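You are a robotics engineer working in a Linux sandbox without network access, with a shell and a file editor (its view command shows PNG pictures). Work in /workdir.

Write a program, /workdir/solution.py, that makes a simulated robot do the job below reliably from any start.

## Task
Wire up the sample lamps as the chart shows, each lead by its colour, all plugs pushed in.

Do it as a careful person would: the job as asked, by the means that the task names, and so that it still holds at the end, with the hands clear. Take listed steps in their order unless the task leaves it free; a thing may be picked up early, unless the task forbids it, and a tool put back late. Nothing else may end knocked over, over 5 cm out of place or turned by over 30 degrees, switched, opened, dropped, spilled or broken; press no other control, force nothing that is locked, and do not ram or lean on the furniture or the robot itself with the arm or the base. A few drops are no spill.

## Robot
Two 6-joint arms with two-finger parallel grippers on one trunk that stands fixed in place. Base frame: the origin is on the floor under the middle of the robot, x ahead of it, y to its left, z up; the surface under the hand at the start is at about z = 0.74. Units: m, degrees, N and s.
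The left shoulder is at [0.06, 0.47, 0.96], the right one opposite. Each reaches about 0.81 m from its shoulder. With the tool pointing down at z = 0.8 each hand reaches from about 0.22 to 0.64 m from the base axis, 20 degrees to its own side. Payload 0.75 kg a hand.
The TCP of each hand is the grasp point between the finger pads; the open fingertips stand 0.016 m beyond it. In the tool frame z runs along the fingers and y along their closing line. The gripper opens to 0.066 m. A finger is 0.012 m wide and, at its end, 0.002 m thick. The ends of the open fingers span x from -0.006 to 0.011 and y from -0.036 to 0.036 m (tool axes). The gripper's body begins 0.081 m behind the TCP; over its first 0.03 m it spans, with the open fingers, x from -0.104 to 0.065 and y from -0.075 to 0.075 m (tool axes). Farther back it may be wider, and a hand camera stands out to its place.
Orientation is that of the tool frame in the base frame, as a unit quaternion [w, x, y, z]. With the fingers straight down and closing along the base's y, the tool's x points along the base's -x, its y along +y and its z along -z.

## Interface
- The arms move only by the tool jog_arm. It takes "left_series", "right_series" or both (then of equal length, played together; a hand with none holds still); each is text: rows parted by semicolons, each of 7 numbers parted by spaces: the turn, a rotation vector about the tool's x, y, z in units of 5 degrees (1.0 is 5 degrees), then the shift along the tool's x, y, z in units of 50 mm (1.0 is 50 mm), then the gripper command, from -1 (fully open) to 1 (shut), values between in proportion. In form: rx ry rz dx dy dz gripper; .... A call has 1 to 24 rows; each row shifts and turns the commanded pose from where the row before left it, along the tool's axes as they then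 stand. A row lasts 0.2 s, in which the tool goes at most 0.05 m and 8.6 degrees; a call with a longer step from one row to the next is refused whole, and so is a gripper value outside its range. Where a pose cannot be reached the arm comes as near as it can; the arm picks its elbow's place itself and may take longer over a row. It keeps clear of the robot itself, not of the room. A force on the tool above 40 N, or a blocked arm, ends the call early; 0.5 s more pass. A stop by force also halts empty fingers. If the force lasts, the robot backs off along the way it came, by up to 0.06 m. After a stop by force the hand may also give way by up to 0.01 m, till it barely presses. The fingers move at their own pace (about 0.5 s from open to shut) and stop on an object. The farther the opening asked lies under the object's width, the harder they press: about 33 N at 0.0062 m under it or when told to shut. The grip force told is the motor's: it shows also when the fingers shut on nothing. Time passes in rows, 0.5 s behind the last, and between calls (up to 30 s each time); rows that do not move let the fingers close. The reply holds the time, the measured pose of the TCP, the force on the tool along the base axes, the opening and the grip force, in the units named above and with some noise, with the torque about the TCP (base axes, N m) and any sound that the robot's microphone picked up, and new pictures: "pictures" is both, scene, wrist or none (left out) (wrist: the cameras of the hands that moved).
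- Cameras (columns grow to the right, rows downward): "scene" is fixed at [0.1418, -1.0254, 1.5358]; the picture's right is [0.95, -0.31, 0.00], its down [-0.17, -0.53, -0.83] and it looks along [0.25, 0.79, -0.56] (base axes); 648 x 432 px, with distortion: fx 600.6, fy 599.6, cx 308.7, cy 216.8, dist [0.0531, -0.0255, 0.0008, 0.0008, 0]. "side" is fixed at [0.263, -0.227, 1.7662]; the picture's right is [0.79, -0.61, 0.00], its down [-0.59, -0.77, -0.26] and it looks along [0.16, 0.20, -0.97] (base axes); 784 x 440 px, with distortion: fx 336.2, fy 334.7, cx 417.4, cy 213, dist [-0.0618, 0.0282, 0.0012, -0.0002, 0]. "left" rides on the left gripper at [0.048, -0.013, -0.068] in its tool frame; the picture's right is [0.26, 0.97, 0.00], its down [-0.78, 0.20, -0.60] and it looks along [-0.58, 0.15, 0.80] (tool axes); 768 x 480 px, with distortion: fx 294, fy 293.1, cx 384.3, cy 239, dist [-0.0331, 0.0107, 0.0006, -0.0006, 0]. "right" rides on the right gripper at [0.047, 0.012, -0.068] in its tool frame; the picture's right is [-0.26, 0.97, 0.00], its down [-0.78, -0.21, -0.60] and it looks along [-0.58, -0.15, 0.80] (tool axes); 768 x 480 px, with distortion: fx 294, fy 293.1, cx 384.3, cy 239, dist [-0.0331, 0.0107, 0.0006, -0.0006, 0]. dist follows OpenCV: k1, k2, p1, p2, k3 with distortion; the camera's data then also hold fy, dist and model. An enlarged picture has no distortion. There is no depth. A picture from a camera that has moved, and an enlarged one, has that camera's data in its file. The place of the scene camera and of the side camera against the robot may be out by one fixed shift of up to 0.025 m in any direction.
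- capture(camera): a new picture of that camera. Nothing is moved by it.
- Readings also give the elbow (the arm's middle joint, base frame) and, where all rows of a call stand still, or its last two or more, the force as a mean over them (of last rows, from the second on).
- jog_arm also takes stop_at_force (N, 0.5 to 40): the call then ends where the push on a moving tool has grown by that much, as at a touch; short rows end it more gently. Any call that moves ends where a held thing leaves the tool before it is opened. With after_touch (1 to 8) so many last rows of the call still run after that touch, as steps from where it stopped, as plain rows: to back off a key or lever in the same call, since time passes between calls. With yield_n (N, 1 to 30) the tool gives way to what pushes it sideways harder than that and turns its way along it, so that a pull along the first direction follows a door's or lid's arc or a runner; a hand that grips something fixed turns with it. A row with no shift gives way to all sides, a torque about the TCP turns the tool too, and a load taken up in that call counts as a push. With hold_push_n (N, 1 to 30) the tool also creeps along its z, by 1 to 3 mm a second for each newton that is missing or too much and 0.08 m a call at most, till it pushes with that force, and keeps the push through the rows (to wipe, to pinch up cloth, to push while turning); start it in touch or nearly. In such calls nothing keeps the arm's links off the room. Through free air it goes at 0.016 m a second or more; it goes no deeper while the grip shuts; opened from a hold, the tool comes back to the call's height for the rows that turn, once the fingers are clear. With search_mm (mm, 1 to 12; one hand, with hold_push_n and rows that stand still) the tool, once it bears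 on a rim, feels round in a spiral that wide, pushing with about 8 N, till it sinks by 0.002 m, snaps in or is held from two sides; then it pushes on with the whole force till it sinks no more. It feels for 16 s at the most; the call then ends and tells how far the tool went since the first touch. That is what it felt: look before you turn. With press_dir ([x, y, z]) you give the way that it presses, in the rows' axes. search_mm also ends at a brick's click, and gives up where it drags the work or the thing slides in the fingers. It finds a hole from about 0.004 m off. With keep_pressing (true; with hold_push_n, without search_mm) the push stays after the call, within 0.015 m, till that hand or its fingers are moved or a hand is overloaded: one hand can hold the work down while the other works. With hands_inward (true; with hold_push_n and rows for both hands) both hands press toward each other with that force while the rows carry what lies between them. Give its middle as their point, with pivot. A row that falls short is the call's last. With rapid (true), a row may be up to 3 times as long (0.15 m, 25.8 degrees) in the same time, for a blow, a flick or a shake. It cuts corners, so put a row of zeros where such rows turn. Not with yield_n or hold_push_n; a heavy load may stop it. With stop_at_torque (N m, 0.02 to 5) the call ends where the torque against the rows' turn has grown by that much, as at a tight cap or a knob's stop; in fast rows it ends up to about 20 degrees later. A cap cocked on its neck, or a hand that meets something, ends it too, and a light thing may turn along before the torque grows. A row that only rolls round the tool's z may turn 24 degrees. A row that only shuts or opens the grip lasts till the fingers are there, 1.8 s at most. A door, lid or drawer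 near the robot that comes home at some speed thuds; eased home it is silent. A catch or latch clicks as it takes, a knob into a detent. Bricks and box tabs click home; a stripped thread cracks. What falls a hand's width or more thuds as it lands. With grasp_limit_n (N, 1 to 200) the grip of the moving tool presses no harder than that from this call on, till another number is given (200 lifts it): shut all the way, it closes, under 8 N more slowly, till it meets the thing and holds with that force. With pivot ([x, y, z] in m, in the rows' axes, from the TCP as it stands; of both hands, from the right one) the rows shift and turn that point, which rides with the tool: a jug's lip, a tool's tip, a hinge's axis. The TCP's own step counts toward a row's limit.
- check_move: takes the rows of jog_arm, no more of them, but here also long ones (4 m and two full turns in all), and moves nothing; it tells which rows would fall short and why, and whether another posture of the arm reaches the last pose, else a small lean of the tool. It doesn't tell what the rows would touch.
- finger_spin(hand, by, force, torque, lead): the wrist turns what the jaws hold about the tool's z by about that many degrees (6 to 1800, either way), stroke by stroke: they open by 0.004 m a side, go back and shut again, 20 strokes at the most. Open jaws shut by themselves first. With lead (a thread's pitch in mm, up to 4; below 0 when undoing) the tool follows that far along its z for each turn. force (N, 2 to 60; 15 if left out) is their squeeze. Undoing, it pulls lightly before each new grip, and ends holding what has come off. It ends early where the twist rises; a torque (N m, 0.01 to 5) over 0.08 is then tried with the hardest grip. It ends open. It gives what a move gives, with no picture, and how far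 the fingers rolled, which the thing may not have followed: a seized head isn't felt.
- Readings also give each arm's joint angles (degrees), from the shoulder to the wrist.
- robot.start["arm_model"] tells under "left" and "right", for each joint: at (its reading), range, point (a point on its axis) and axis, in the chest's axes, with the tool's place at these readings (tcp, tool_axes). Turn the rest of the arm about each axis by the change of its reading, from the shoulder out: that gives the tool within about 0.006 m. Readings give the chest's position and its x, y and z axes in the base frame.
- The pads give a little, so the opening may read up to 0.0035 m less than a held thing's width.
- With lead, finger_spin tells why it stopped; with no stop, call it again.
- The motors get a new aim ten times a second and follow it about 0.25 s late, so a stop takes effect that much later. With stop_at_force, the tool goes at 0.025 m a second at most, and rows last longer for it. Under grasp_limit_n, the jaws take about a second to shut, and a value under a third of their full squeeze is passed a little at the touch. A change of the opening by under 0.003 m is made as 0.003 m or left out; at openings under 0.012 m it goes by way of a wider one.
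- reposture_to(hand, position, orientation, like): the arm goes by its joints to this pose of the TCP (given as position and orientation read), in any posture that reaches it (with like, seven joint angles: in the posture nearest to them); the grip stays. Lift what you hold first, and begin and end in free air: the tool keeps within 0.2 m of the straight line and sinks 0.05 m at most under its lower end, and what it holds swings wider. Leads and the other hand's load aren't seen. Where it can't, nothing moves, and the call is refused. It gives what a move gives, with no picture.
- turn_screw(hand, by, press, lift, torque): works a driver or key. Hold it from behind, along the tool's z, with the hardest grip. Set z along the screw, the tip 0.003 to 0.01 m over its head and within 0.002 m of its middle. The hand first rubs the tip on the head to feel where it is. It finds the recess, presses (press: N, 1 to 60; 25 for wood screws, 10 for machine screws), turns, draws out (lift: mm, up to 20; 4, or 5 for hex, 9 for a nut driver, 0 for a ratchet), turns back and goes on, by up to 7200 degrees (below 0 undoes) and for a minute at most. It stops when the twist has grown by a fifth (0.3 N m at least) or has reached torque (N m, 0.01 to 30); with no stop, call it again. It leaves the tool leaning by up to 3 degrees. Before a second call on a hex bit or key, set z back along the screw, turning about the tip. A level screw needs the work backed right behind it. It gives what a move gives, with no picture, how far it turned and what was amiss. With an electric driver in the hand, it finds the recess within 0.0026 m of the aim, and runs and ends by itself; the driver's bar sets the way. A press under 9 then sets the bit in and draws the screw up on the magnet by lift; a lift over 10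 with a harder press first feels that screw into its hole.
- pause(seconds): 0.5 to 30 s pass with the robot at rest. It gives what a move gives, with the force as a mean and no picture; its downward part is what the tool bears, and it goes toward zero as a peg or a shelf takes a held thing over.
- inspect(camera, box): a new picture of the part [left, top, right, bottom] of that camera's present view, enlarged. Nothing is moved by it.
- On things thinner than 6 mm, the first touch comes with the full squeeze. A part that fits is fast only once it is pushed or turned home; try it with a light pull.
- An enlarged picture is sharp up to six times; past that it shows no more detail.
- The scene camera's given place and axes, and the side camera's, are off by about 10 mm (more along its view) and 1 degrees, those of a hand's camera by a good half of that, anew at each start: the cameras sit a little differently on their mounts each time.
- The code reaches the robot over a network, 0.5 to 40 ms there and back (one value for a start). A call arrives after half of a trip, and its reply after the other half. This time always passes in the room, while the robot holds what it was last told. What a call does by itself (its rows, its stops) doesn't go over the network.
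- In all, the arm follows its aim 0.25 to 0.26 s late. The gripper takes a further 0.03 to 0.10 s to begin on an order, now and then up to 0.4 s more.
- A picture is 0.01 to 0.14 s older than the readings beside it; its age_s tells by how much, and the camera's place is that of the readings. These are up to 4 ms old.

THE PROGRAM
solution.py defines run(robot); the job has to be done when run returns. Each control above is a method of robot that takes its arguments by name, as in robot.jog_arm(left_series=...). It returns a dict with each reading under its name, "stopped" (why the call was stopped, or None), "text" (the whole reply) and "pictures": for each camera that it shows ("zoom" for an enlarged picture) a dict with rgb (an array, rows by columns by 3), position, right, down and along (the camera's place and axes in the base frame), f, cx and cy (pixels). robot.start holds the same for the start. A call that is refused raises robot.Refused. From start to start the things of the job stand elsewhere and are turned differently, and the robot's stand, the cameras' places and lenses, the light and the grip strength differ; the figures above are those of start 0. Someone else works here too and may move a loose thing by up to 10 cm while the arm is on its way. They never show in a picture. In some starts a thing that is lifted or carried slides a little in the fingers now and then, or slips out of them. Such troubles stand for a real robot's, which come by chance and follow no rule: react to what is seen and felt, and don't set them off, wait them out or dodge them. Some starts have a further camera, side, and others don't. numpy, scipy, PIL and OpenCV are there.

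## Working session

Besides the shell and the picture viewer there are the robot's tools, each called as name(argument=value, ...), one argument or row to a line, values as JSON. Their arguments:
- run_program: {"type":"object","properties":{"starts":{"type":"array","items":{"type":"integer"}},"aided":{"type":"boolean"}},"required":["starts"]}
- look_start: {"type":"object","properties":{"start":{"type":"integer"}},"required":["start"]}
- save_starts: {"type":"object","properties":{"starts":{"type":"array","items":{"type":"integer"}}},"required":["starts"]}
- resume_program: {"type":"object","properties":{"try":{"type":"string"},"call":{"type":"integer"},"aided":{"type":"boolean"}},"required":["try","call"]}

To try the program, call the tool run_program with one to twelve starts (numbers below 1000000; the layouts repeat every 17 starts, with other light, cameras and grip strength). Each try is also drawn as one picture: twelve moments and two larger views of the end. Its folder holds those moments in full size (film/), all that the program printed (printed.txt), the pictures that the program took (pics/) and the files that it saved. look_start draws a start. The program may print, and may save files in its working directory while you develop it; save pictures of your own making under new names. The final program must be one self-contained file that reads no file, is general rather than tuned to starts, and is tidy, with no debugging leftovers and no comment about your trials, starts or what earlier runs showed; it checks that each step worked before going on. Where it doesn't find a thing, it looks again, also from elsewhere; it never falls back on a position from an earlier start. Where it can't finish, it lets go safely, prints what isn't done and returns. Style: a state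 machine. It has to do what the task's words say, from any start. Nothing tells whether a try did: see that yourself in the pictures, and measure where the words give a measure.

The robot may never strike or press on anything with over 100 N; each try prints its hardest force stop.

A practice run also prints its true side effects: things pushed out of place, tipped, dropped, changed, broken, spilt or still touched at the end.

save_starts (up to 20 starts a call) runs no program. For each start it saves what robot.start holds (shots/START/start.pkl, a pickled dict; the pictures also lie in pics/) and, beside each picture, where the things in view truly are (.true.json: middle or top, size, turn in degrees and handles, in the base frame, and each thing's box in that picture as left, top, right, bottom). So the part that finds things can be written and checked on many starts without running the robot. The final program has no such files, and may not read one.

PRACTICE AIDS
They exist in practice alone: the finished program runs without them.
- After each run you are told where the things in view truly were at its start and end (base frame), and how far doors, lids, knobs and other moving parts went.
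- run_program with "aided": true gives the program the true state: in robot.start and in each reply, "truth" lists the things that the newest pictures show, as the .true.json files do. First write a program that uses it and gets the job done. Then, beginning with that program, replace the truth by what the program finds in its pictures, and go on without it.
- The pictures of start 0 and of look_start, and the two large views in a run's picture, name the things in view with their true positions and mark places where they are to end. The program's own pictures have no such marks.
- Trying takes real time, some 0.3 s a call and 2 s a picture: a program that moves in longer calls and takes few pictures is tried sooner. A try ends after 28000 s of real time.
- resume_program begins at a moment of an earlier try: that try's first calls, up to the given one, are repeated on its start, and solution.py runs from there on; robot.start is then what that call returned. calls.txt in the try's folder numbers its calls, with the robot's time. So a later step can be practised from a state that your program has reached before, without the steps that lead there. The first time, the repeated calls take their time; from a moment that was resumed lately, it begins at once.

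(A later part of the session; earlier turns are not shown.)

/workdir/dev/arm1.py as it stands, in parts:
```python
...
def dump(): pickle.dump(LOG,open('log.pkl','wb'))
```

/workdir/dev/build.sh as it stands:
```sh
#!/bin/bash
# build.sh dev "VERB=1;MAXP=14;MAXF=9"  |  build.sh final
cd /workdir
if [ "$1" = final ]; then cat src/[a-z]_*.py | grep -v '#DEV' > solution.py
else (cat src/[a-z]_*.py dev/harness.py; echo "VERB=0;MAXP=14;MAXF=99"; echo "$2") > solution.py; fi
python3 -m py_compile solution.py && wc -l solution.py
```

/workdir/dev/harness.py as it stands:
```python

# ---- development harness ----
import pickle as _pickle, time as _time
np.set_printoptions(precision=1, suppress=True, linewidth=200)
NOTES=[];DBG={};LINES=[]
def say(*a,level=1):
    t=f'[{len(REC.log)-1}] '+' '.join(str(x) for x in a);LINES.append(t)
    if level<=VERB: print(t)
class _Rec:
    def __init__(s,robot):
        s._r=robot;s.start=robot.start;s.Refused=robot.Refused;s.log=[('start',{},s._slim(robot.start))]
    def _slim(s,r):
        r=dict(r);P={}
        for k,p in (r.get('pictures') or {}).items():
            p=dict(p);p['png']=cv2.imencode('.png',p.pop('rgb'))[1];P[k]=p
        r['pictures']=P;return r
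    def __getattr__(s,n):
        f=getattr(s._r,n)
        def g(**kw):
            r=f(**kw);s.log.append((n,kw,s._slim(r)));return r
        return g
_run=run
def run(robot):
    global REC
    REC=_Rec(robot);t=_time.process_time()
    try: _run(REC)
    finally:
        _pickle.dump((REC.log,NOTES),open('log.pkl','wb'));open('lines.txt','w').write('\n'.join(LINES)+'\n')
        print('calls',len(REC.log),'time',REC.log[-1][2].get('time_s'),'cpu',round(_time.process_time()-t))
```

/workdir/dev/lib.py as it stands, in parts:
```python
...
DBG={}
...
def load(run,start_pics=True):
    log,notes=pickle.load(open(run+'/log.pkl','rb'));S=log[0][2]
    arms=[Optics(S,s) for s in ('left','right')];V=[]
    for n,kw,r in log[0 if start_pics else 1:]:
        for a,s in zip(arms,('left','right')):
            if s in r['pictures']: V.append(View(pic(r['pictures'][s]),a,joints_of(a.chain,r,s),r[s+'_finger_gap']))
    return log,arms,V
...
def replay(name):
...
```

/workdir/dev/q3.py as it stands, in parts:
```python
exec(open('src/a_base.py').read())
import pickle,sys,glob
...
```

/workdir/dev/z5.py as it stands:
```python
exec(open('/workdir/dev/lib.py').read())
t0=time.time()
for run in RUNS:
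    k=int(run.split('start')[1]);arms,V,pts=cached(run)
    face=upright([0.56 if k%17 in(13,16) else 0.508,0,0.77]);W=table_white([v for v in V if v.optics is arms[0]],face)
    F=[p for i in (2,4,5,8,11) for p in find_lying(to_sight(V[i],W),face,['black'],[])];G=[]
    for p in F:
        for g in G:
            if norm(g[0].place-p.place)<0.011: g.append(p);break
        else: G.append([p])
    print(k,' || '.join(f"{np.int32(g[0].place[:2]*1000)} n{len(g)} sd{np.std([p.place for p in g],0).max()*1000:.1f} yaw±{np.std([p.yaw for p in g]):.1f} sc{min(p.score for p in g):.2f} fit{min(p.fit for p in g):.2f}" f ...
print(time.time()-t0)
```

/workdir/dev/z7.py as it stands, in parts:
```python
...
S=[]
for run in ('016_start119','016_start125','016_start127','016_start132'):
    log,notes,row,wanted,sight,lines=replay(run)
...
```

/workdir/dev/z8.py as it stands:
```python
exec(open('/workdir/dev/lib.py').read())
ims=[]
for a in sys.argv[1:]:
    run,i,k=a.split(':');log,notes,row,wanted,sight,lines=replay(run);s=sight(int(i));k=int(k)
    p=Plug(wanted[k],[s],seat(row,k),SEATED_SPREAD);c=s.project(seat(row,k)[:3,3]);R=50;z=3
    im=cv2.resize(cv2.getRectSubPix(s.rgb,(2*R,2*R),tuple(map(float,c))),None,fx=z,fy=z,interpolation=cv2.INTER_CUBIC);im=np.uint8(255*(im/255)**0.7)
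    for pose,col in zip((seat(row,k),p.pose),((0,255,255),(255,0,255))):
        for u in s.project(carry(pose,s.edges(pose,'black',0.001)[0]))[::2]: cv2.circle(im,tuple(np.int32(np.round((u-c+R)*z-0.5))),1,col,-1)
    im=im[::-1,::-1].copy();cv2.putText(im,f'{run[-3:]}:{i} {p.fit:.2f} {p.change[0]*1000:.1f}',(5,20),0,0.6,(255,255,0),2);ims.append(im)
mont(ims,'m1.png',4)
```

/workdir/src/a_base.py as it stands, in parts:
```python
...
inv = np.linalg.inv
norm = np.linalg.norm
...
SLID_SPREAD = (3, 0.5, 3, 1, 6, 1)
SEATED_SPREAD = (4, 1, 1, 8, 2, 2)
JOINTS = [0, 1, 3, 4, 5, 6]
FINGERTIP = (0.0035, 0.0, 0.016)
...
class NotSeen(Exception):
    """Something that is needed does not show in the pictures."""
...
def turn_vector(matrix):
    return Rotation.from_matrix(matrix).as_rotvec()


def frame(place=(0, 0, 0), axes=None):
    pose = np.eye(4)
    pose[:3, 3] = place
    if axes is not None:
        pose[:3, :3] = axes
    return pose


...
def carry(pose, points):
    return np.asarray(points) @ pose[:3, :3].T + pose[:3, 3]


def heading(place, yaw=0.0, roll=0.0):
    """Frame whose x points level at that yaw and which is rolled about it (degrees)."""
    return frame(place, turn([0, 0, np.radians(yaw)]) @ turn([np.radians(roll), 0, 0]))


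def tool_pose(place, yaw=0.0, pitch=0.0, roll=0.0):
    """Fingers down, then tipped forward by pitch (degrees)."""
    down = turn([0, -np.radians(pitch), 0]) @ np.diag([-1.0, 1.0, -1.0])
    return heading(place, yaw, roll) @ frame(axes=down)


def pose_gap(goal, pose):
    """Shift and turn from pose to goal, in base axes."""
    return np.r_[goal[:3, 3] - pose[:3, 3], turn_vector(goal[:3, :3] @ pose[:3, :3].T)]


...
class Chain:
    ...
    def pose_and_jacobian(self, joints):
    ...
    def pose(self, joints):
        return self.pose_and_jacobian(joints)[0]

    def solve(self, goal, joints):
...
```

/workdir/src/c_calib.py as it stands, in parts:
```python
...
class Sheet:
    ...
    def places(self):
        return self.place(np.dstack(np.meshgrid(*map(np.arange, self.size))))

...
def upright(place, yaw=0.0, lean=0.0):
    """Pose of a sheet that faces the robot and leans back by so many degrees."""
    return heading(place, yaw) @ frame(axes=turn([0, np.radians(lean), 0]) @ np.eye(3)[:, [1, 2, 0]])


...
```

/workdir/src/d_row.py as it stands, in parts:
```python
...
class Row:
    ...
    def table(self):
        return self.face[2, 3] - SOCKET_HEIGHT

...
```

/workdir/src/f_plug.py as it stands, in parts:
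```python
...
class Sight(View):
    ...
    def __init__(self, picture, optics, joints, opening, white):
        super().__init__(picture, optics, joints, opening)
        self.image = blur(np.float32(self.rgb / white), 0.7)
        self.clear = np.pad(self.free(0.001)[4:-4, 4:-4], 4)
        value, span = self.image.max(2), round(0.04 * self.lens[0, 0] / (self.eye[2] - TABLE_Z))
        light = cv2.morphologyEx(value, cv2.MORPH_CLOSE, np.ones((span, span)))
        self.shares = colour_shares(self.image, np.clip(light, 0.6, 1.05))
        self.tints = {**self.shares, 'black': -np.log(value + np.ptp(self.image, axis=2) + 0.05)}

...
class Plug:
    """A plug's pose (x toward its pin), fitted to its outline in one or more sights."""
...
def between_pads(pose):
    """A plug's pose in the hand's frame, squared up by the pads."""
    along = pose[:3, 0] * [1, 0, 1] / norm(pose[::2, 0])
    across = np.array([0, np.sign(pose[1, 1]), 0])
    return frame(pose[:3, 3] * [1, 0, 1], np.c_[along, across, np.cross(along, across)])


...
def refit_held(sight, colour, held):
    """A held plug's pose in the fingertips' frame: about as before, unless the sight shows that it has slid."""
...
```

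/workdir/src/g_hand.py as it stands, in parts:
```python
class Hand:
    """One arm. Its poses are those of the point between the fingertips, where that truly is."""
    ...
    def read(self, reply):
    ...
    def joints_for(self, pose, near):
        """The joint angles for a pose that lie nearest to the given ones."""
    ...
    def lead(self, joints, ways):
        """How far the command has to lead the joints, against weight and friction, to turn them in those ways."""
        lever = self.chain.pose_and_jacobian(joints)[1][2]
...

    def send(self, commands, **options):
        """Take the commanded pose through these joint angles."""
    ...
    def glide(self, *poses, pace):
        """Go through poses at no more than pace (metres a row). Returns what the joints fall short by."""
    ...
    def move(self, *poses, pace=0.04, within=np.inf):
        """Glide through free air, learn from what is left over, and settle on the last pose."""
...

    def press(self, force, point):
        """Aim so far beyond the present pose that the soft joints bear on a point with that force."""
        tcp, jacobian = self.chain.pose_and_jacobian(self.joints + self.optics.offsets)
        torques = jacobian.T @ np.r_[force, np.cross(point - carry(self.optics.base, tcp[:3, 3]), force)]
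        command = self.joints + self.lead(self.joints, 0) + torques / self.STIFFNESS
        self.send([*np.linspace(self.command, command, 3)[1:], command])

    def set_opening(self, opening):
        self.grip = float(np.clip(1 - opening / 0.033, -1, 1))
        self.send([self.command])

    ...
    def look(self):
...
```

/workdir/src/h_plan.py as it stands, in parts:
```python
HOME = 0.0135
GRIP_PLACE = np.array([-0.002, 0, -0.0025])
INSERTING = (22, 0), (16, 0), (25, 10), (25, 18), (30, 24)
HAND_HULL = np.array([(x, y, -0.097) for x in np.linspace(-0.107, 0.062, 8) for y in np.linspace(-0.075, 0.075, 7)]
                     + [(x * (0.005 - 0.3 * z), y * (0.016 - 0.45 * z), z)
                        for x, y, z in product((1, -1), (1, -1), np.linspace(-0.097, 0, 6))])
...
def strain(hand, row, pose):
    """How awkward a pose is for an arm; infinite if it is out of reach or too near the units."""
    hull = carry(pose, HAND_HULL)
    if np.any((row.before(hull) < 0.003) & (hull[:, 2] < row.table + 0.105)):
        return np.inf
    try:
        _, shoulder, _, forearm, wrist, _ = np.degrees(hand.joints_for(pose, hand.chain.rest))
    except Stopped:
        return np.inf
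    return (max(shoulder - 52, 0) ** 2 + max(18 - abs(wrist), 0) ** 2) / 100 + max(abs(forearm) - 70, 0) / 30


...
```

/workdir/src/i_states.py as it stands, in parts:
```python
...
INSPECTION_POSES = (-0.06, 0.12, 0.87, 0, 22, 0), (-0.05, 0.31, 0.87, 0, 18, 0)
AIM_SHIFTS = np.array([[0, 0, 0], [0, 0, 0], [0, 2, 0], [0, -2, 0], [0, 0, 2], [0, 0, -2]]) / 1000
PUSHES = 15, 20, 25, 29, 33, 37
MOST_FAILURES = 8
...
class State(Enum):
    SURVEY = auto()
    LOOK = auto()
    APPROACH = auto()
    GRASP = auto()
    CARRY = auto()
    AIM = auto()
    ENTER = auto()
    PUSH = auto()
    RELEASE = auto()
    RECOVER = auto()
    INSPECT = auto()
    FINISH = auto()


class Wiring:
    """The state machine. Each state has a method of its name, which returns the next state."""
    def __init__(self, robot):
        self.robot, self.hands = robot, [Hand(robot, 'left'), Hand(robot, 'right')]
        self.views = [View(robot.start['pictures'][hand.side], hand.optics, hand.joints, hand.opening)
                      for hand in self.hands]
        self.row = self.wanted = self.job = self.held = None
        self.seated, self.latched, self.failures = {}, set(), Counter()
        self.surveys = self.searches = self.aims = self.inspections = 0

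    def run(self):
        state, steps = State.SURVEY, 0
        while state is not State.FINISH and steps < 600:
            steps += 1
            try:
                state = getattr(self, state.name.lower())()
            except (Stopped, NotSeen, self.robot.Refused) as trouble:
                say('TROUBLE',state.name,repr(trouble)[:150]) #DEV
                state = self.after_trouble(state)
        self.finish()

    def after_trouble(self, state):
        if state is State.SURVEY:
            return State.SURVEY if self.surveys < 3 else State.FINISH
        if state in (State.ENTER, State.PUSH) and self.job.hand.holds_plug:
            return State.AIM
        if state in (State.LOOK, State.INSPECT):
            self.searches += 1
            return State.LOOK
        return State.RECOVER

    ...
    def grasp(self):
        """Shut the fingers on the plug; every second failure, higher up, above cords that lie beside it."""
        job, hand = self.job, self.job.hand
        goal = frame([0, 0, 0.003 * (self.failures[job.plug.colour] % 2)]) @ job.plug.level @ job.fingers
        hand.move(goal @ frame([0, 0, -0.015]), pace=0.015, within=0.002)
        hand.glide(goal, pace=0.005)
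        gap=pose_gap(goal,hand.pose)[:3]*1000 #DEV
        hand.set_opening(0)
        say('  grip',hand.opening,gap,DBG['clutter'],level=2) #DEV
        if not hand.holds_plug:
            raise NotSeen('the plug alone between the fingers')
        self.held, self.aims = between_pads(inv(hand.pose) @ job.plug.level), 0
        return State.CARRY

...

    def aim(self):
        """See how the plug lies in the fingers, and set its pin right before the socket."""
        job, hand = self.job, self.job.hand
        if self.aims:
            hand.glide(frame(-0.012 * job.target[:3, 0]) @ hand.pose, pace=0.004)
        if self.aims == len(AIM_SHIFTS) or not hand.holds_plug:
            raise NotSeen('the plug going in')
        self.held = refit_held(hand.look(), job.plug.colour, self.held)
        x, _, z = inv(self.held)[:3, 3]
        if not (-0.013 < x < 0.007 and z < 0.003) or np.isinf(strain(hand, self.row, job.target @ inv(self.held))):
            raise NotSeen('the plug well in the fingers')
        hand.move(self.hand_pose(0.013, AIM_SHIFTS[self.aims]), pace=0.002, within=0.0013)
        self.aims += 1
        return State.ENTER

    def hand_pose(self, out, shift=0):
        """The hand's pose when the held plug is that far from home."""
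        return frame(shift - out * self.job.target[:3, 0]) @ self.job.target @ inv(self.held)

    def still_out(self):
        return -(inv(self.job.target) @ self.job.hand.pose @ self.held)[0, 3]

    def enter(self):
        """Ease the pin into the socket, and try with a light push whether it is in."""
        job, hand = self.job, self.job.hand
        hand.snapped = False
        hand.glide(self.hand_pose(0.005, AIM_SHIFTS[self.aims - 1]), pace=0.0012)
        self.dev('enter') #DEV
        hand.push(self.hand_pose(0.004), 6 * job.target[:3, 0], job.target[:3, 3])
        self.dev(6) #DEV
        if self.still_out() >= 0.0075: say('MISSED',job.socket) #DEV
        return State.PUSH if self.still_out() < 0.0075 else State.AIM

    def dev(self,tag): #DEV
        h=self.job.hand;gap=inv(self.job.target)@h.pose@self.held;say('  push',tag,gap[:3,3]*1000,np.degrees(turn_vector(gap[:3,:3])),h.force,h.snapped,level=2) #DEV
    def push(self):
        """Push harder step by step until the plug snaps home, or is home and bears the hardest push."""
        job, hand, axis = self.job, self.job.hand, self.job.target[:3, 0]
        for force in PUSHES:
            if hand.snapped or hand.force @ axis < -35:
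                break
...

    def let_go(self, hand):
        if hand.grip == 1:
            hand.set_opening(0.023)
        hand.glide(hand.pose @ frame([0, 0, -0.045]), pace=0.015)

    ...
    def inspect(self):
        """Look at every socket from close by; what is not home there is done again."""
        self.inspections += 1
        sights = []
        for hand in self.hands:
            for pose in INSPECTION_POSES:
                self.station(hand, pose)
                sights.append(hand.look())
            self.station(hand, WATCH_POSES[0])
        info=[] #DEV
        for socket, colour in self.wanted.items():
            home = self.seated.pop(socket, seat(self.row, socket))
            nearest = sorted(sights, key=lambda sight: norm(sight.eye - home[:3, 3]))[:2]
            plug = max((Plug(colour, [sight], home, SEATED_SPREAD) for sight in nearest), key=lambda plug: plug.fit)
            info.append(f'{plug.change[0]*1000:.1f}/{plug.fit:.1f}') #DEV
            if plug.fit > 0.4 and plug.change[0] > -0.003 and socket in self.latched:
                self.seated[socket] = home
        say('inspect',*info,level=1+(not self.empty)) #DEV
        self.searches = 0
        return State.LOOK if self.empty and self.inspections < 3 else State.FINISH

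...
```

View /workdir/v/m1.png

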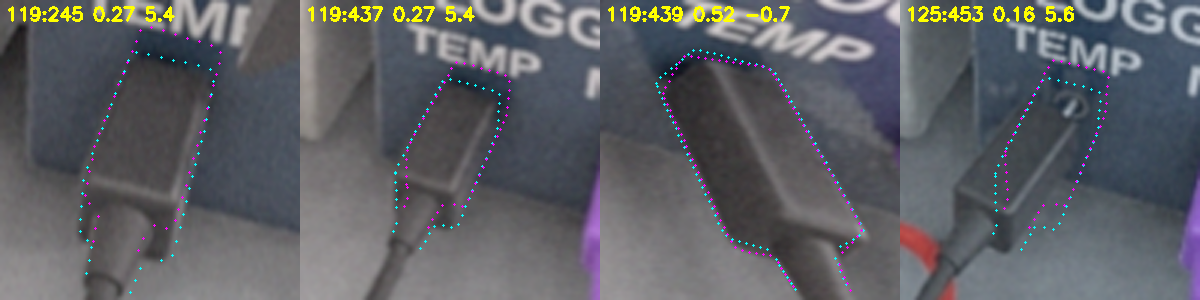

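```bash
cd /workdir && cat > dev/r9.py <<'EOF'
exec(open('/workdir/dev/lib.py').read())
log,notes,row,wanted,sight,lines=replay('016_start132')
class Rb: start=dict(log[0][2])
h=Hand(Rb,'left');print(row.face[0,3],np.round(row.places[:,1],3))
for x,y in ((0.51,0.0),(0.51,0.06),(0.565,0.0),(0.565,0.06),(0.565,0.15)):
    out=[]
    for pitch,roll in ((22,0),(25,10),(25,18),(30,24),(38,15),(38,25),(45,25),(30,32),(38,35),(45,35)):
        row.face=upright([x,0,0.77]);pose=heading([x-HOME,y,0.77],0,-roll)@tool_pose(GRIP_PLACE,0,pitch)
        try: q=h.joints_for(pose,h.chain.rest)
        except Stopped: out.append('   --   ');continue
        J=h.chain.pose_and_jacobian(q)[1];tau=np.array([0,3.6,-2.05,0,0,0]);f=np.linalg.solve(J.T,tau)[:3]
        hull=carry(pose,HAND_HULL)
        out.append(f'{pitch}/{roll}:{norm(f):.0f}N q2={np.degrees(q[1]):.0f} z{(hull[:56,2].min()-.74)*1000:.0f}')
    print(x,y,' | '.join(out))
EOF
python3 dev/r9.py; grep -E "push (enter|6 )" runs/016_start132/lines.txt | sed 's/  */ /g' | awk '{print $1,$3,$(NF-3),$(NF-2),$(NF-1)}' | paste - - | head -20
```

```text
0.5671929016122914 [ 0.27  0.23  0.16  0.12  0.05  0.01 -0.05 -0.09 -0.13 -0.17 -0.24 -0.32 -0.35 -0.42 -0.46]
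0.51 0.0 22/0:56N q2=65 z94 | 25/10:33N q2=56 z75 | 25/18:28N q2=52 z63 | 30/24:25N q2=49 z46 | 38/15:26N q2=52 z45 | 38/25:24N q2=49 z31 | 45/25:23N q2=50 z18 | 30/32:23N q2=48 z33 | 38/35:22N q2=48 z16 | 45/35:22N q2=50 z5
0.51 0.06 22/0:29N q2=52 z94 | 25/10:25N q2=47 z75 | 25/18:23N q2=44 z63 | 30/24:21N q2=43 z46 | 38/15:22N q2=44 z45 | 38/25:21N q2=43 z31 | 45/25:20N q2=44 z18 | 30/32:21N q2=42 z33 | 38/35:20N q2=42 z16 | 45/35:20N q2=44 z5
0.565 0.0    --    | 25/10:62N q2=67 z75 | 25/18:40N q2=61 z63 | 30/24:31N q2=57 z46 | 38/15:33N q2=59 z45 | 38/25:28N q2=55 z31 | 45/25:27N q2=56 z18 | 30/32:28N q2=55 z33 | 38/35:26N q2=54 z16 | 45/35:25N q2=55 z5
0.565 0.06 22/0:45N q2=62 z94 | 25/10:31N q2=54 z75 | 25/18:27N q2=51 z63 | 30/24:24N q2=49 z46 | 38/15:25N q2=50 z45 | 38/25:23N q2=48 z31 | 45/25:22N q2=49 z18 | 30/32:23N q2=48 z33 | 38/35:22N q2=48 z16 | 45/35:22N q2=48 z5
0.565 0.15 22/0:26N q2=48 z94 | 25/10:23N q2=43 z75 | 25/18:22N q2=42 z63 | 30/24:21N q2=41 z46 | 38/15:21N q2=41 z45 | 38/25:20N q2=40 z31 | 45/25:20N q2=41 z18 | 30/32:20N q2=41 z33 | 38/35:20N q2=41 z16 | 45/35:19N q2=42 z5
[61] enter [-18.8 -11.7 4.2]	[62] 6 [-20.9 -10.1 3.2]
[84] enter [-14.7 -5. 3.4]	[85] 6 [-9. 0.5 0.5]
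[105] enter [-13.9 -11.8 1.4]	[106] 6 [-21.3 -13.8 0.9]
[114] enter [-18.1 -14.9 4.2]	[115] 6 -14.5 2. ]
[137] enter [-14.7 9.6 5.8]	[138] 6 [-11.2 3. 5.5]
[157] enter [-14.5 7.9 6.5]	[158] 6 [-19.5 5.7 5.5]
[177] enter [-13.5 6.3 4.9]	[178] 6 [-17.7 5.3 4.5]
[205] enter [-11.7 0. 1.9]	[206] 6 [-19.8 -0.1 1.5]
[229] enter [-18.3 -13.7 4.7]	[230] 6 [-26.9 -15. 3.2]
[250] enter [-17. -15.8 3.7]	[251] 6 [-19.8 -13.1 2.7]
[280] enter [-17.3 -12.5 3.4]	[281] 6 [-25.3 -12.5 2.3]
[304] enter [-20.5 -19.7 6.3]	[305] 6 [-25.7 -19.4 4.9]
[312] enter [-18.6 -15.8 3.6]	[313] 6 -20.3 6. ]
[319] enter [-22.4 -21.2 7.1]	[320] 6 [-18.4 -10.4 7.6]
[325] enter [-18.8 -16.5 4.1]	[326] 6 [-23. -16.7 4.5]
[333] enter [-17.6 -16.4 4.4]	[334] 6 [-14. -7. 5.2]
```

```bash
cd /workdir && python3 - <<'EOF'
p='src/g_hand.py';s=open(p).read()
a=s.index('    def press(self');b=s.index('    def set_opening')
s=s[:a]+'''    def push(self, pose, force):
        """Aim so far beyond a pose close by that the soft joints bear on the fingertips with that force.

        The friction of shoulder and elbow counts toward the robot's force limit. Where that would be reached,
        these two stand still, and the waist and the wrist do the pushing.
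        """
        jacobian = self.chain.pose_and_jacobian(self.joints + self.optics.offsets)[1]
        jacobian[:3] += np.cross(jacobian[3:].T, self.pose[:3, :3] @ FINGERTIP).T
        gap, torques = pose_gap(pose, self.pose), jacobian[:3].T @ force
        weights, free = np.array([1, 1, 1, 0.02, 0.06, 0.06]), np.ones(6)
        ways = np.sign(np.linalg.lstsq(jacobian, np.r_[force, 0, 0, 0], rcond=0.01)[0])
        friction = (self.lead(self.joints, ways) - self.lead(self.joints, 0)) * self.STIFFNESS * [0, 1, 1, 0, 0, 0]
        if norm(np.linalg.solve(jacobian.T, torques + friction)[:3]) > 33:
            free[1:3] = 0
        step = np.linalg.lstsq(weights[:, None] * jacobian * free, weights * gap, rcond=1e-4)[0]
        if not free.all():
            ways = np.sign(step) * free + [0, -0.4, 0, 0, 0, 0]
        DBG['free']=free.all() #DEV
        command = self.joints + step + self.lead(self.joints, ways) + torques / self.STIFFNESS
        self.send([*np.linspace(self.command, command, 4)[1:], command])

'''+s[b:]
open(p,'w').write(s)

p='src/h_plan.py';s=open(p).read()
s=s.replace("(25, 18), (30, 24)","(25, 18), (30, 24), (36, 24)").replace("max(shoulder - 52, 0)","max(shoulder - 47, 0)")
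open(p,'w').write(s)

p='src/f_plug.py';s=open(p).read()
s=s.replace("-np.log(value + np.ptp(self.image, axis=2) + 0.05)}","-np.log(value + 0.05) - 2 * np.ptp(self.image, axis=2) / (value + 0.05)}")
open(p,'w').write(s)
p='src/a_base.py';s=open(p).read()
s=s.replace("SEATED_SPREAD = (4, 1, 1, 8, 2, 2)","SEATED_SPREAD = (1.5, 1, 1, 8, 2, 2)")
open(p,'w').write(s)

p='src/i_states.py';s=open(p).read()
s=s.replace("PUSHES = 15, 20, 25, 29, 33, 37","PUSHES = 6, 14, 19, 24, 28, 31, 34, 34")
s=s.replace("    PUSH = auto()\n","    PUSH = auto()\n    WITHDRAW = auto()\n")
s=s.replace('''        if state in (State.ENTER, State.PUSH) and self.job.hand.holds_plug:
            return State.AIM
''','''        if state in (State.ENTER, State.PUSH):
            return State.RELEASE if self.job.hand.snapped else State.WITHDRAW
''')
s=s.replace("self.seated, self.latched, self.failures = {}, set(), Counter()","self.seated, self.failures = {}, Counter()")
a=s.index('    def aim(self):');b=s.index('    def let_go(self')
s=s[:a]+'''    def aim(self):
        """See how the plug lies in the fingers, and set its pin right before the socket."""
        job, hand = self.job, self.job.hand
        self.held = refit_held(hand.look(), job.plug.colour, self.held)
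        x, _, z = inv(self.held)[:3, 3]
        fits = -0.013 < x < 0.007 and z < 0.003 and np.isfinite(strain(hand, self.row, job.target @ inv(self.held)))
        if not (hand.holds_plug and fits):
            raise NotSeen('the plug well in the fingers')
        hand.move(self.hand_pose(0.013), pace=0.002, within=0.0013)
        return State.ENTER

    def hand_pose(self, out):
        """The hand's pose when the held plug is that far from home."""
        return frame(AIM_SHIFTS[self.misses] - out * self.job.target[:3, 0]) @ self.job.target @ inv(self.held)

    def still_out(self):
        return -(inv(self.job.target) @ self.job.hand.pose @ self.held)[0, 3]

    def enter(self):
        """Ease the pin into the socket."""
        hand = self.job.hand
        hand.snapped = False
        hand.glide(self.hand_pose(0.005), pace=0.0012)
        self.dev('enter') #DEV
        return State.PUSH

    def dev(self,tag): #DEV
        h=self.job.hand;gap=inv(self.job.target)@h.pose@self.held;say('  push',tag,'' if DBG.get('free') else 'L',gap[:3,3]*1000,np.degrees(turn_vector(gap[:3,:3])),h.force,h.snapped,level=2) #DEV
    def push(self):
        """Push harder step by step until the plug snaps home; give up early if the pin stands beside the hole."""
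        hand, axis = self.job.hand, self.job.target[:3, 0]
        for force in PUSHES:
            hand.push(self.hand_pose(max(self.still_out() - 0.004, 0.001)), force * axis)
            self.dev(force) #DEV
            if hand.snapped or norm(hand.force) > 37 or (force > 10 and self.still_out() > 0.0078):
                break
        if not hand.snapped: say('NO SNAP',self.job.socket,force,round(self.still_out()*1000,1)) #DEV
        hand.push(hand.pose, 0 * axis)
        return State.RELEASE if hand.snapped else State.WITHDRAW

    def withdraw(self):
        """Pull lightly. A plug that stays is fast; one that comes out is aimed again, a little differently."""
        job, hand = self.job, self.job.hand
        with suppress(Stopped):
            hand.glide(frame(-0.012 * job.target[:3, 0]) @ hand.pose, pace=0.003)
        say('  withdrawn',round(self.still_out()*1000,1),level=2) #DEV
        if self.still_out() < 0.003:
            return State.RELEASE
        self.misses += 1
        return State.CARRY if hand.holds_plug and self.misses < len(AIM_SHIFTS) else State.RECOVER

    def release(self):
        """Let go, draw back, and see whether the plug has stayed in its socket."""
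        job, hand = self.job, self.job.hand
        self.let_go(hand)
        if job.socket is not None:
            if not shows_seated([hand.look()], job.plug.colour, job.target):
                raise NotSeen('the plug in its socket')
            NOTES.append(('seated',hand.side,len(REC.log)-1,job.plug.colour,job.target,DBG['plug'].pose)) #DEV
            say('  seated',job.socket,DBG['plug'].change[:3]*1000,round(DBG['plug'].fit,2),level=2) #DEV
            self.seated[job.socket] = job.target
        return State.LOOK

'''+s[b:]
s=s.replace("self.held, self.aims = between_pads(inv(hand.pose) @ job.plug.level), 0","self.held, self.misses = between_pads(inv(hand.pose) @ job.plug.level), 0")
s=s.replace("self.surveys = self.searches = self.aims = self.inspections = 0","self.surveys = self.searches = self.misses = self.inspections = 0")
s=s.replace("AIM_SHIFTS = np.array([[0, 0, 0], [0, 0, 0], [0, 2, 0], [0, -2, 0], [0, 0, 2], [0, 0, -2]]) / 1000","AIM_SHIFTS = np.array([[0, 0, 0], [0, 0, 0], [0, 0, 2.5], [0, 0, -2.5]]) / 1000")
old=s[s.index("            plug = max((Plug(colour, [sight], home"):s.index("        say('inspect'")]
s=s.replace(old,'''            if shows_seated(nearest, colour, home):
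                self.seated[socket] = home
            info.append(f"{DBG['plug'].change[0]*1000:.1f}/{DBG['plug'].fit:.1f}") #DEV
''')
s=s.replace('''            steps += 1
            try:''','''            steps += 1
            snapshot(self,state) #DEV
            try:''')
s=s.replace('''    def run(self):
        state, steps = State.SURVEY, 0
''','''    def run(self, state=State.SURVEY):
        steps = 0
''')
open(p,'w').write(s)

p='src/f_plug.py';s=open(p).read()
s+='''

def shows_seated(sights, colour, home):
    """Whether one of the sights shows a plug of that colour at this pose."""
    plug = max((Plug(colour, [sight], home, SEATED_SPREAD, reach=0.002) for sight in sights), key=lambda plug: plug.fit)
    DBG['plug']=plug #DEV
    return plug.fit > 0.4 and plug.change[0] > -0.003
'''
open(p,'w').write(s)

p='dev/harness.py';s=open(p).read()
s=s.replace('''_run=run
def run(robot):
    global REC
    REC=_Rec(robot);t=_time.process_time()
    try: _run(REC)
    finally:
''','''import io as _io
SNAPS={};RESUME=None
class _P(_pickle.Pickler):
    def persistent_id(s,o):
        if o is REC: return 'robot'
        if isinstance(o,View): return 'view'
        if isinstance(o,type) and o.__name__ in globals() and o is globals()[o.__name__] and o.__module__==__name__: return 'class '+o.__name__
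class _U(_pickle.Unpickler):
    def persistent_load(s,i): return REC if i=='robot' else None if i=='view' else globals()[i.split()[1]]
def snapshot(w,state):
    b=_io.BytesIO();_P(b).dump((w.__dict__,state.name));SNAPS.setdefault(len(REC.log)-1,b.getvalue())
_run=run
def run(robot):
    global REC
    REC=_Rec(robot);t=_time.process_time()
    try:
        if RESUME:
            d='/workdir/runs/'+RESUME[0];log,notes=_pickle.load(open(d+'/log.pkl','rb'))
            REC.log=[log[0]]+[(n,{},{**r,'pictures':{}}) for n,kw,r in log[1:RESUME[1]+1]];NOTES.extend(n for n in notes if n[0]=='cal')
            fields,state=_U(_io.BytesIO(_pickle.load(open(d+'/snaps.pkl','rb'))[RESUME[1]])).load()
            w=Wiring.__new__(Wiring);w.__dict__.update(DEFAULTS,**fields);w.run(State[state])
        else: _run(REC)
    finally:
        _pickle.dump(SNAPS,open('snaps.pkl','wb'))
''')
s=s.replace("NOTES=[];","DEFAULTS={};NOTES=[];")
open(p,'w').write(s)
EOF
sed -i 's/p=Plug(wanted\[k\],\[s\],seat(row,k),SEATED_SPREAD)/p=Plug(wanted[k],[s],seat(row,k),SEATED_SPREAD,reach=0.002)/; s/    im=im\[::-1,::-1\].copy();cv2/    print(a,round(p.fit,2),p.change[:3]*1000);im=im[::-1,::-1].copy();cv2/' dev/z8.py
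python3 dev/z8.py 016_start119:245:4 016_start119:437:4 016_start119:439:4 016_start125:453:4 016_start125:455:4 016_start125:455:0 016_start127:543:4 016_start127:545:4 016_start127:545:0; python3 dev/z5.py | cut -c1-150; bash dev/build.sh dev "VERB=1;MAXP=99;MAXF=10"
```

```text
016_start119:245:4 0.6 [-0.09  0.37 -0.53]
016_start119:437:4 0.49 [-0.67  0.27 -0.54]
016_start119:439:4 0.66 [-1.02 -0.51 -0.33]
016_start125:453:4 0.18 [-1.54  1.27 -0.33]
016_start125:455:4 0.26 [ 0.53  1.49 -1.06]
016_start125:455:0 0.07 [-2.1   0.3  -0.61]
016_start127:543:4 0.06 [-1.84  0.01 -0.66]
016_start127:545:4 0.08 [-2.31 -0.43 -0.37]
016_start127:545:0 0.91 [-0.12  0.13 -0.42]
102 [425 189] n3 sd0.2 yaw±0.5 sc0.78 fit0.86 || [409 239] n5 sd0.2 yaw±0.6 sc0.66 fit0.96
103 [441 226] n4 sd0.3 yaw±0.3 sc0.84 fit0.94 || [461 274] n4 sd0.3 yaw±0.2 sc0.83 fit0.92
104 [455  78] n1 sd0.0 yaw±0.0 sc0.83 fit0.95 || [443 127] n1 sd0.0 yaw±0.0 sc0.80 fit0.96
105 [414 184] n3 sd0.3 yaw±0.6 sc0.72 fit0.94 || [435 135] n3 sd0.5 yaw±1.7 sc0.64 fit0.79
106 [415 170] n3 sd0.2 yaw±0.4 sc0.70 fit0.88 || [406 219] n4 sd0.3 yaw±0.9 sc0.74 fit0.93
107 [440 217] n4 sd0.4 yaw±0.8 sc0.72 fit0.94 || [452 268] n4 sd0.6 yaw±0.3 sc0.83 fit0.66
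108 [425 213] n5 sd0.4 yaw±1.4 sc0.68 fit0.78 || [425 265] n5 sd0.4 yaw±0.7 sc0.75 fit0.97
109 [424 123] n3 sd0.5 yaw±1.4 sc0.76 fit0.89 || [444 173] n3 sd0.4 yaw±0.5 sc0.83 fit0.88
110 [455 231] n4 sd0.3 yaw±1.1 sc0.80 fit0.92 || [442 281] n4 sd0.3 yaw±0.7 sc0.80 fit0.93
111 [398 250] n4 sd0.2 yaw±0.2 sc0.77 fit0.97 || [384 300] n3 sd0.3 yaw±0.3 sc0.81 fit0.99
112 [466 185] n5 sd0.5 yaw±1.0 sc0.64 fit0.84 || [471 236] n4 sd0.3 yaw±0.6 sc0.82 fit0.98 || [407 183] n1 sd0.0 yaw±0.0 sc0.61 fit0.69
113 [425 204] n4 sd0.2 yaw±0.8 sc0.75 fit0.90 || [420 152] n4 sd0.3 yaw±1.6 sc0.63 fit0.70
114 [365 230] n4 sd0.3 yaw±0.2 sc0.79 fit0.97 || [358 282] n4 sd0.2 yaw±0.2 sc0.82 fit0.93
115 [522  92] n4 sd0.4 yaw±2.0 sc0.64 fit0.93 || [493 136] n4 sd0.4 yaw±0.8 sc0.58 fit0.93
116 [406 143] n2 sd0.2 yaw±0.8 sc0.70 fit0.89 || [422 194] n2 sd0.2 yaw±0.3 sc0.82 fit0.85
117 [385 297] n4 sd0.3 yaw±0.6 sc0.63 fit0.95 || [383 245] n3 sd0.1 yaw±0.1 sc0.77 fit0.98
118 [431  74] n3 sd0.3 yaw±2.6 sc0.69 fit0.73 || [441 125] n4 sd0.7 yaw±2.2 sc0.66 fit0.74
31.14214038848877
1356 solution.py
```

```bash
cd /workdir && python3 - <<'EOF'
p='src/i_states.py';s=open(p).read()
a=s.index('    def release(self):');b=s.index('    def let_go(self')
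s=s[:a]+'''    def release(self):
        """Let go of a plug that is fast in its socket or lies on the table."""
        job = self.job
        if job.socket is not None:
            self.seated[job.socket] = job.target
        self.let_go(job.hand)
        return State.LOOK

'''+s[b:]
open(p,'w').write(s)
EOF
sed -i 's/return plug.fit > 0.4 and plug.change/return plug.fit > 0.37 and plug.change/' src/f_plug.py; bash dev/build.sh dev "VERB=0;MAXP=99;MAXF=10"
```

```text
1352 solution.py
```

run_program(
  starts=[136,138,142,144,149,151],
)

```text
start 136: the program ran to its end; ended at 733 s after 396 calls; force stops 0; side effects: none; picture: runs/019_start136/film.png
truly, at the start (base frame, m): red lead middle [0.329, 0.059, 0.742]; red plug middle [0.402, 0.14, 0.747], turned -56.0 degrees; red plug middle [0.432, 0.098, 0.747], turned -55.0 degrees; orange lead middle [0.326, 0.353, 0.742]; orange plug middle [0.429, 0.391, 0.747], turned -83.0 degrees; orange plug middle [0.435, 0.34, 0.747], turned -83.0 degrees; blue lead middle [0.294, -0.078, 0.742]; blue plug middle [0.403, -0.062, 0.747], turned -96.0 degrees; blue plug middle [0.398, -0.114, 0.747], turned -96.0 degrees; green lead middle [0.319, -0.197, 0.742]; green plug middle [0.422, -0.158, 0.747], turned -83.0 degrees; green plug middle [0.428, -0.21, 0.747], turned -83.0 degrees; yellow lead middle [0.355, -0.379, 0.742]; yellow plug middle [0.45, -0.323, 0.747], turned -73.0 degrees; yellow plug middle [0.465, -0.373, 0.747], turned -73.0 degrees; purple lead middle [0.31, 0.011, 0.744]
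truly, at the end (base frame, m): red lead middle [0.397, 0.135, 0.755]; red plug middle [0.496, 0.22, 0.77], turned -90.0 degrees; red plug middle [0.496, 0.048, 0.77], turned -90.0 degrees; orange lead middle [0.39, 0.293, 0.754]; orange plug middle [0.496, 0.325, 0.77], turned -90.0 degrees; orange plug middle [0.496, 0.26, 0.77], turned -90.0 degrees; blue lead middle [0.394, -0.141, 0.754]; blue plug middle [0.496, -0.072, 0.77], turned -90.0 degrees; blue plug middle [0.496, -0.214, 0.77], turned -90.0 degrees; green lead middle [0.407, -0.289, 0.752]; green plug middle [0.495, -0.254, 0.77], turned -89.0 degrees; green plug middle [0.495, -0.319, 0.77], turned -90.0 degrees; yellow lead middle [0.375, -0.231, 0.761]; yellow plug middle [0.44, -0.322, 0.751], turned 85.0 degrees; yellow plug middle [0.496, -0.144, 0.77], turned -90.0 degrees; purple lead middle [0.391, 0.06, 0.755]
Not done: yellow plug in socket 9 from the left
calls 397 time 733.2 cpu 59

start 138: the program ran to its end; ended at 884 s after 470 calls; force stops 2, the hardest at 40 N; side effects: none; picture: runs/019_start138/film.png
truly, at the start (base frame, m): red lead middle [0.317, 0.015, 0.744]; red plug middle [0.427, 0.029, 0.747], turned -94.0 degrees; red plug middle [0.419, -0.023, 0.747], turned -101.0 degrees; orange lead middle [0.36, 0.271, 0.742]; orange plug middle [0.47, 0.276, 0.747], turned -101.0 degrees; orange plug middle [0.46, 0.225, 0.747], turned -101.0 degrees; blue lead middle [0.325, -0.146, 0.742]; blue plug middle [0.434, -0.176, 0.747], turned -116.0 degrees; blue plug middle [0.403, -0.218, 0.747], turned -116.0 degrees; green lead middle [0.318, -0.296, 0.742]; green plug middle [0.423, -0.263, 0.747], turned -86.0 degrees; green plug middle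 [0.426, -0.315, 0.747], turned -86.0 degrees; yellow lead middle [0.353, -0.372, 0.742]; yellow plug middle [0.463, -0.382, 0.747], turned -109.0 degrees; yellow plug middle [0.446, -0.431, 0.747], turned -109.0 degrees; purple lead middle [0.325, -0.099, 0.744]
truly, at the end (base frame, m): red lead middle [0.397, 0.035, 0.754]; red plug middle [0.496, 0.12, 0.77], turned -90.0 degrees; red plug middle [0.495, -0.052, 0.769], turned -90.0 degrees; orange lead middle [0.39, 0.194, 0.754]; orange plug middle [0.496, 0.225, 0.77], turned -90.0 degrees; orange plug middle [0.496, 0.16, 0.77], turned -90.0 degrees; blue lead middle [0.394, -0.24, 0.755]; blue plug middle [0.496, -0.172, 0.77], turned -90.0 degrees; blue plug middle [0.496, -0.314, 0.77], turned -91.0 degrees; green lead middle [0.429, -0.321, 0.77]; green plug middle [0.495, -0.353, 0.769], turned -92.0 degrees; green plug middle [0.493, -0.419, 0.77], turned -91.0 degrees; yellow lead middle [0.412, -0.303, 0.758]; yellow plug middle [0.462, -0.375, 0.756], turned -142.0 degrees; yellow plug middle [0.496, -0.244, 0.77], turned -90.0 degrees; purple lead middle [0.391, -0.037, 0.756]
Not done: yellow plug in socket 9 from the left
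calls 471 time 884.2 cpu 68

start 142: the program ran to its end; ended at 691 s after 370 calls; force stops 0; side effects: none; picture: runs/019_start142/film.png
truly, at the start (base frame, m): red lead middle [0.333, 0.064, 0.742]; red plug middle [0.425, 0.125, 0.747], turned -70.0 degrees; red plug middle [0.442, 0.076, 0.747], turned -70.0 degrees; orange lead middle [0.311, 0.394, 0.742]; orange plug middle [0.416, 0.359, 0.747], turned -122.0 degrees; orange plug middle [0.388, 0.315, 0.747], turned -122.0 degrees; blue lead middle [0.257, -0.038, 0.742]; blue plug middle [0.363, -0.009, 0.747], turned -89.0 degrees; blue plug middle [0.364, -0.061, 0.747], turned -89.0 degrees; green lead middle [0.346, -0.163, 0.742]; green plug middle [0.456, -0.167, 0.747], turned -106.0 degrees; green plug middle [0.443, -0.217, 0.747], turned -106.0 degrees; yellow lead middle [0.306, -0.334, 0.742]; yellow plug middle [0.406, -0.289, 0.747], turned -80.0 degrees; yellow plug middle [0.416, -0.34, 0.747], turned -80.0 degrees; purple lead middle [0.35, -0.105, 0.75]
truly, at the end (base frame, m): red lead middle [0.397, 0.134, 0.755]; red plug middle [0.496, 0.22, 0.77], turned -90.0 degrees; red plug middle [0.495, 0.048, 0.77], turned -91.0 degrees; orange lead middle [0.391, 0.305, 0.753]; orange plug middle [0.496, 0.325, 0.77], turned -90.0 degrees; orange plug middle [0.496, 0.26, 0.77], turned -90.0 degrees; blue lead middle [0.393, -0.142, 0.755]; blue plug middle [0.495, -0.072, 0.77], turned -90.0 degrees; blue plug middle [0.495, -0.213, 0.77], turned -93.0 degrees; green lead middle [0.403, -0.307, 0.753]; green plug middle [0.495, -0.254, 0.77], turned -89.0 degrees; green plug middle [0.495, -0.319, 0.77], turned -90.0 degrees; yellow lead middle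 [0.461, -0.146, 0.774]; yellow plug middle [0.495, -0.033, 0.77], turned -86.0 degrees; yellow plug middle [0.496, -0.144, 0.77], turned -90.0 degrees; purple lead middle [0.44, 0.111, 0.765]
All leads are plugged in as the chart shows.
calls 371 time 691.0 cpu 52

start 144: the program ran to its end; ended at 796 s after 430 calls; force stops 0; side effects: none; picture: runs/019_start144/film.png
truly, at the start (base frame, m): red lead middle [0.295, 0.13, 0.742]; red plug middle [0.405, 0.123, 0.747], turned -107.0 degrees; red plug middle [0.39, 0.073, 0.747], turned -107.0 degrees; orange lead middle [0.259, 0.272, 0.742]; orange plug middle [0.343, 0.343, 0.747], turned -64.0 degrees; orange plug middle [0.366, 0.296, 0.747], turned -64.0 degrees; blue lead middle [0.277, -0.129, 0.742]; blue plug middle [0.373, -0.075, 0.747], turned -75.0 degrees; blue plug middle [0.387, -0.125, 0.747], turned -75.0 degrees; green lead middle [0.348, -0.099, 0.75]; green plug middle [0.451, -0.078, 0.747], turned -90.0 degrees; green plug middle [0.451, -0.13, 0.747], turned -90.0 degrees; yellow lead middle [0.254, -0.251, 0.742]; yellow plug middle [0.359, -0.284, 0.747], turned -121.0 degrees; yellow plug middle [0.332, -0.328, 0.747], turned -121.0 degrees; purple lead middle [0.283, -0.006, 0.742]
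truly, at the end (base frame, m): red lead middle [0.397, 0.135, 0.755]; red plug middle [0.496, 0.22, 0.77], turned -90.0 degrees; red plug middle [0.495, 0.048, 0.77], turned -91.0 degrees; orange lead middle [0.391, 0.293, 0.752]; orange plug middle [0.495, 0.325, 0.77], turned -90.0 degrees; orange plug middle [0.495, 0.26, 0.769], turned -90.0 degrees; blue lead middle [0.394, -0.144, 0.754]; blue plug middle [0.496, -0.072, 0.77], turned -90.0 degrees; blue plug middle [0.496, -0.214, 0.769], turned -90.0 degrees; green lead middle [0.396, -0.25, 0.759]; green plug middle [0.495, -0.253, 0.77], turned -94.0 degrees; green plug middle [0.488, -0.236, 0.747], turned -44.0 degrees; yellow lead middle [0.466, -0.161, 0.771]; yellow plug middle [0.495, -0.033, 0.77], turned -79.0 degrees; yellow plug middle [0.495, -0.145, 0.77], turned -86.0 degrees; purple lead middle [0.401, 0.061, 0.758]
Not done: green plug in socket 14 from the left
calls 431 time 795.9 cpu 66

start 149: the program ran to its end; ended at 932 s after 508 calls; force stops 2, the hardest at 40 N; side effects: none; picture: runs/019_start149/film.png
truly, at the start (base frame, m): red lead middle [0.404, -0.05, 0.743]; red plug middle [0.483, 0.028, 0.747], turned -58.0 degrees; red plug middle [0.507, -0.016, 0.747], turned -62.0 degrees; orange lead middle [0.361, 0.23, 0.742]; orange plug middle [0.457, 0.284, 0.747], turned -74.0 degrees; orange plug middle [0.471, 0.234, 0.747], turned -74.0 degrees; blue lead middle [0.374, -0.221, 0.742]; blue plug middle [0.476, -0.179, 0.747], turned -82.0 degrees; blue plug middle [0.482, -0.231, 0.747], turned -81.0 degrees; green lead middle [0.301, -0.266, 0.744]; green plug middle [0.407, -0.301, 0.747], turned -118.0 degrees; green plug middle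 [0.391, -0.315, 0.747], turned -105.0 degrees; yellow lead middle [0.308, -0.354, 0.742]; yellow plug middle [0.41, -0.395, 0.747], turned -126.0 degrees; yellow plug middle [0.379, -0.438, 0.747], turned -126.0 degrees; purple lead middle [0.36, -0.137, 0.742]
truly, at the end (base frame, m): red lead middle [0.446, -0.013, 0.768]; red plug middle [0.487, 0.05, 0.75], turned -98.0 degrees; red plug middle [0.544, -0.053, 0.769], turned -87.0 degrees; orange lead middle [0.44, 0.194, 0.754]; orange plug middle [0.546, 0.225, 0.77], turned -90.0 degrees; orange plug middle [0.546, 0.16, 0.77], turned -90.0 degrees; blue lead middle [0.512, -0.257, 0.795]; blue plug middle [0.544, -0.172, 0.769], turned -89.0 degrees; blue plug middle [0.545, -0.313, 0.77], turned -92.0 degrees; green lead middle [0.501, -0.303, 0.783]; green plug middle [0.53, -0.349, 0.747], turned 157.0 degrees; green plug middle [0.545, -0.418, 0.77], turned -94.0 degrees; yellow lead middle [0.475, -0.168, 0.765]; yellow plug middle [0.545, -0.132, 0.771], turned -90.0 degrees; yellow plug middle [0.546, -0.244, 0.77], turned -90.0 degrees; purple lead middle [0.441, -0.042, 0.756]
Not done: red plug in socket 4 from the left, green plug in socket 13 from the left
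calls 509 time 931.6 cpu 75

start 151: the program ran to its end; ended at 683 s after 375 calls; force stops 3, the hardest at 40 N; side effects: none; picture: runs/019_start151/film.png
truly, at the start (base frame, m): red lead middle [0.274, 0.097, 0.742]; red plug middle [0.362, 0.163, 0.747], turned -67.0 degrees; red plug middle [0.383, 0.115, 0.747], turned -67.0 degrees; orange lead middle [0.361, 0.368, 0.742]; orange plug middle [0.467, 0.396, 0.747], turned -89.0 degrees; orange plug middle [0.468, 0.344, 0.747], turned -89.0 degrees; blue lead middle [0.285, -0.024, 0.742]; blue plug middle [0.394, -0.01, 0.747], turned -96.0 degrees; blue plug middle [0.388, -0.062, 0.747], turned -96.0 degrees; green lead middle [0.353, -0.127, 0.742]; green plug middle [0.461, -0.103, 0.747], turned -91.0 degrees; green plug middle [0.459, -0.156, 0.747], turned -92.0 degrees; yellow lead middle [0.33, -0.197, 0.744]; yellow plug middle [0.435, -0.229, 0.747], turned -121.0 degrees; yellow plug middle [0.409, -0.274, 0.747], turned -123.0 degrees; purple lead middle [0.357, 0.101, 0.744]
truly, at the end (base frame, m): red lead middle [0.444, 0.15, 0.769]; red plug middle [0.494, 0.099, 0.769], turned -92.0 degrees; red plug middle [0.496, 0.27, 0.77], turned -90.0 degrees; orange lead middle [0.39, 0.341, 0.753]; orange plug middle [0.496, 0.375, 0.77], turned -90.0 degrees; orange plug middle [0.496, 0.31, 0.77], turned -90.0 degrees; blue lead middle [0.393, -0.092, 0.757]; blue plug middle [0.495, -0.022, 0.77], turned -89.0 degrees; blue plug middle [0.495, -0.164, 0.771], turned -90.0 degrees; green lead middle [0.429, -0.178, 0.758]; green plug middle [0.495, -0.203, 0.77], turned -93.0 degrees; green plug middle [0.495, -0.268, 0.77], turned -93.0 degrees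; yellow lead middle [0.422, -0.078, 0.769]; yellow plug middle [0.493, 0.017, 0.771], turned -83.0 degrees; yellow plug middle [0.496, -0.094, 0.77], turned -90.0 degrees; purple lead middle [0.425, 0.085, 0.763]
All leads are plugged in as the chart shows.
calls 376 time 683.4 cpu 52
```

```bash
cd /workdir; cat > dev/sum.sh <<'EOF'
#!/bin/bash
for d in /workdir/runs/$1*; do echo "== $(basename $d)"; grep -E 'TROUBLE|NO SNAP|HEARD|None' $d/lines.txt | sed 's/stopped in row \([0-9]*\) ([a-z]* hand): the force on the tool passed its limit at/r\1/; s/(the readings.*//; s/TROUBLE //; s/NotSeen//; s/  */ /g; s/\[ /[/g' | cut -c1-75 | paste -sd' ' | cut -c1-900; done
EOF
bash dev/sum.sh 019; ls runs/019_start136/film; python3 -c "
import cv2;print(cv2.imread('/workdir/runs/019_start136/film.png').shape)"
```

```text
== 019_start136
[314] APPROACH ('the plug where it lay') [321] APPROACH ('the plug where it lay') [328] APPROACH ('the plug where it lay') [335] APPROACH ('the plug where it lay') [342] APPROACH ('the plug where it lay') [349] APPROACH ('the plug where it lay') [356] APPROACH ('the plug where it lay') [363] APPROACH ('the plug where it lay')
== 019_start138
[287] NO SNAP 13 28 -0.5 [323] CARRY Stopped('r19 40 N  [334] APPROACH ('the plug within reach') [341] APPROACH ('the plug within reach') [354] AIM ('the plug well in the fingers') [373] look 1/1 right yellow [460.3 -376.9 746.9] -103 -> None 7.0 [377] APPROACH ('the plug within reach') [393] look 1/1 right yellow [460.9 -376.9 746.9] -103 -> None 7.0 [397] APPROACH ('the plug within reach') [413] look 1/1 right yellow [460.8 -377.3 746.9] -103 -> None 7.0 [417] APPROACH ('the plug within reach') [433] look 1/1 right yellow [460.6 -377.1 746.9] -103 -> None 7.0 [437] APPROACH ('the plug within reach')
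== 019_start142
[215] GRASP ('the plug alone between the fingers')
== 019_start144
[59] AIM ('the plug well in the fingers') [273] APPROACH ('the plug within reach')
== 019_start149
[237] NO SNAP 12 28 -0.2 [250] NO SNAP 12 31 -1.4 [262] PUSH Stopped('r4 40 N  [276] NO SNAP 12 34 -11.4 [348] NO SNAP 6 34 0.5 [381] APPROACH ('the plug within reach') [388] APPROACH ('the plug where it lay') [395] APPROACH ('the plug where it lay') [402] APPROACH ('the plug where it lay') [409] APPROACH ('the plug where it lay') [416] APPROACH ('the plug where it lay') [423] APPROACH ('the plug where it lay') [431] APPROACH ('the plug where it lay')
== 019_start151
[281] GRASP Stopped('r1 40 N  [328] PUSH Stopped('r4 40 N 
00_0s.png
01_27s.png
02_66s.png
03_93s.png
04_134s.png
05_168s.png
06_236s.png
07_296s.png
08_370s.png
09_459s.png
10_635s.png
11_733s.png
(1000, 1280, 3)
```

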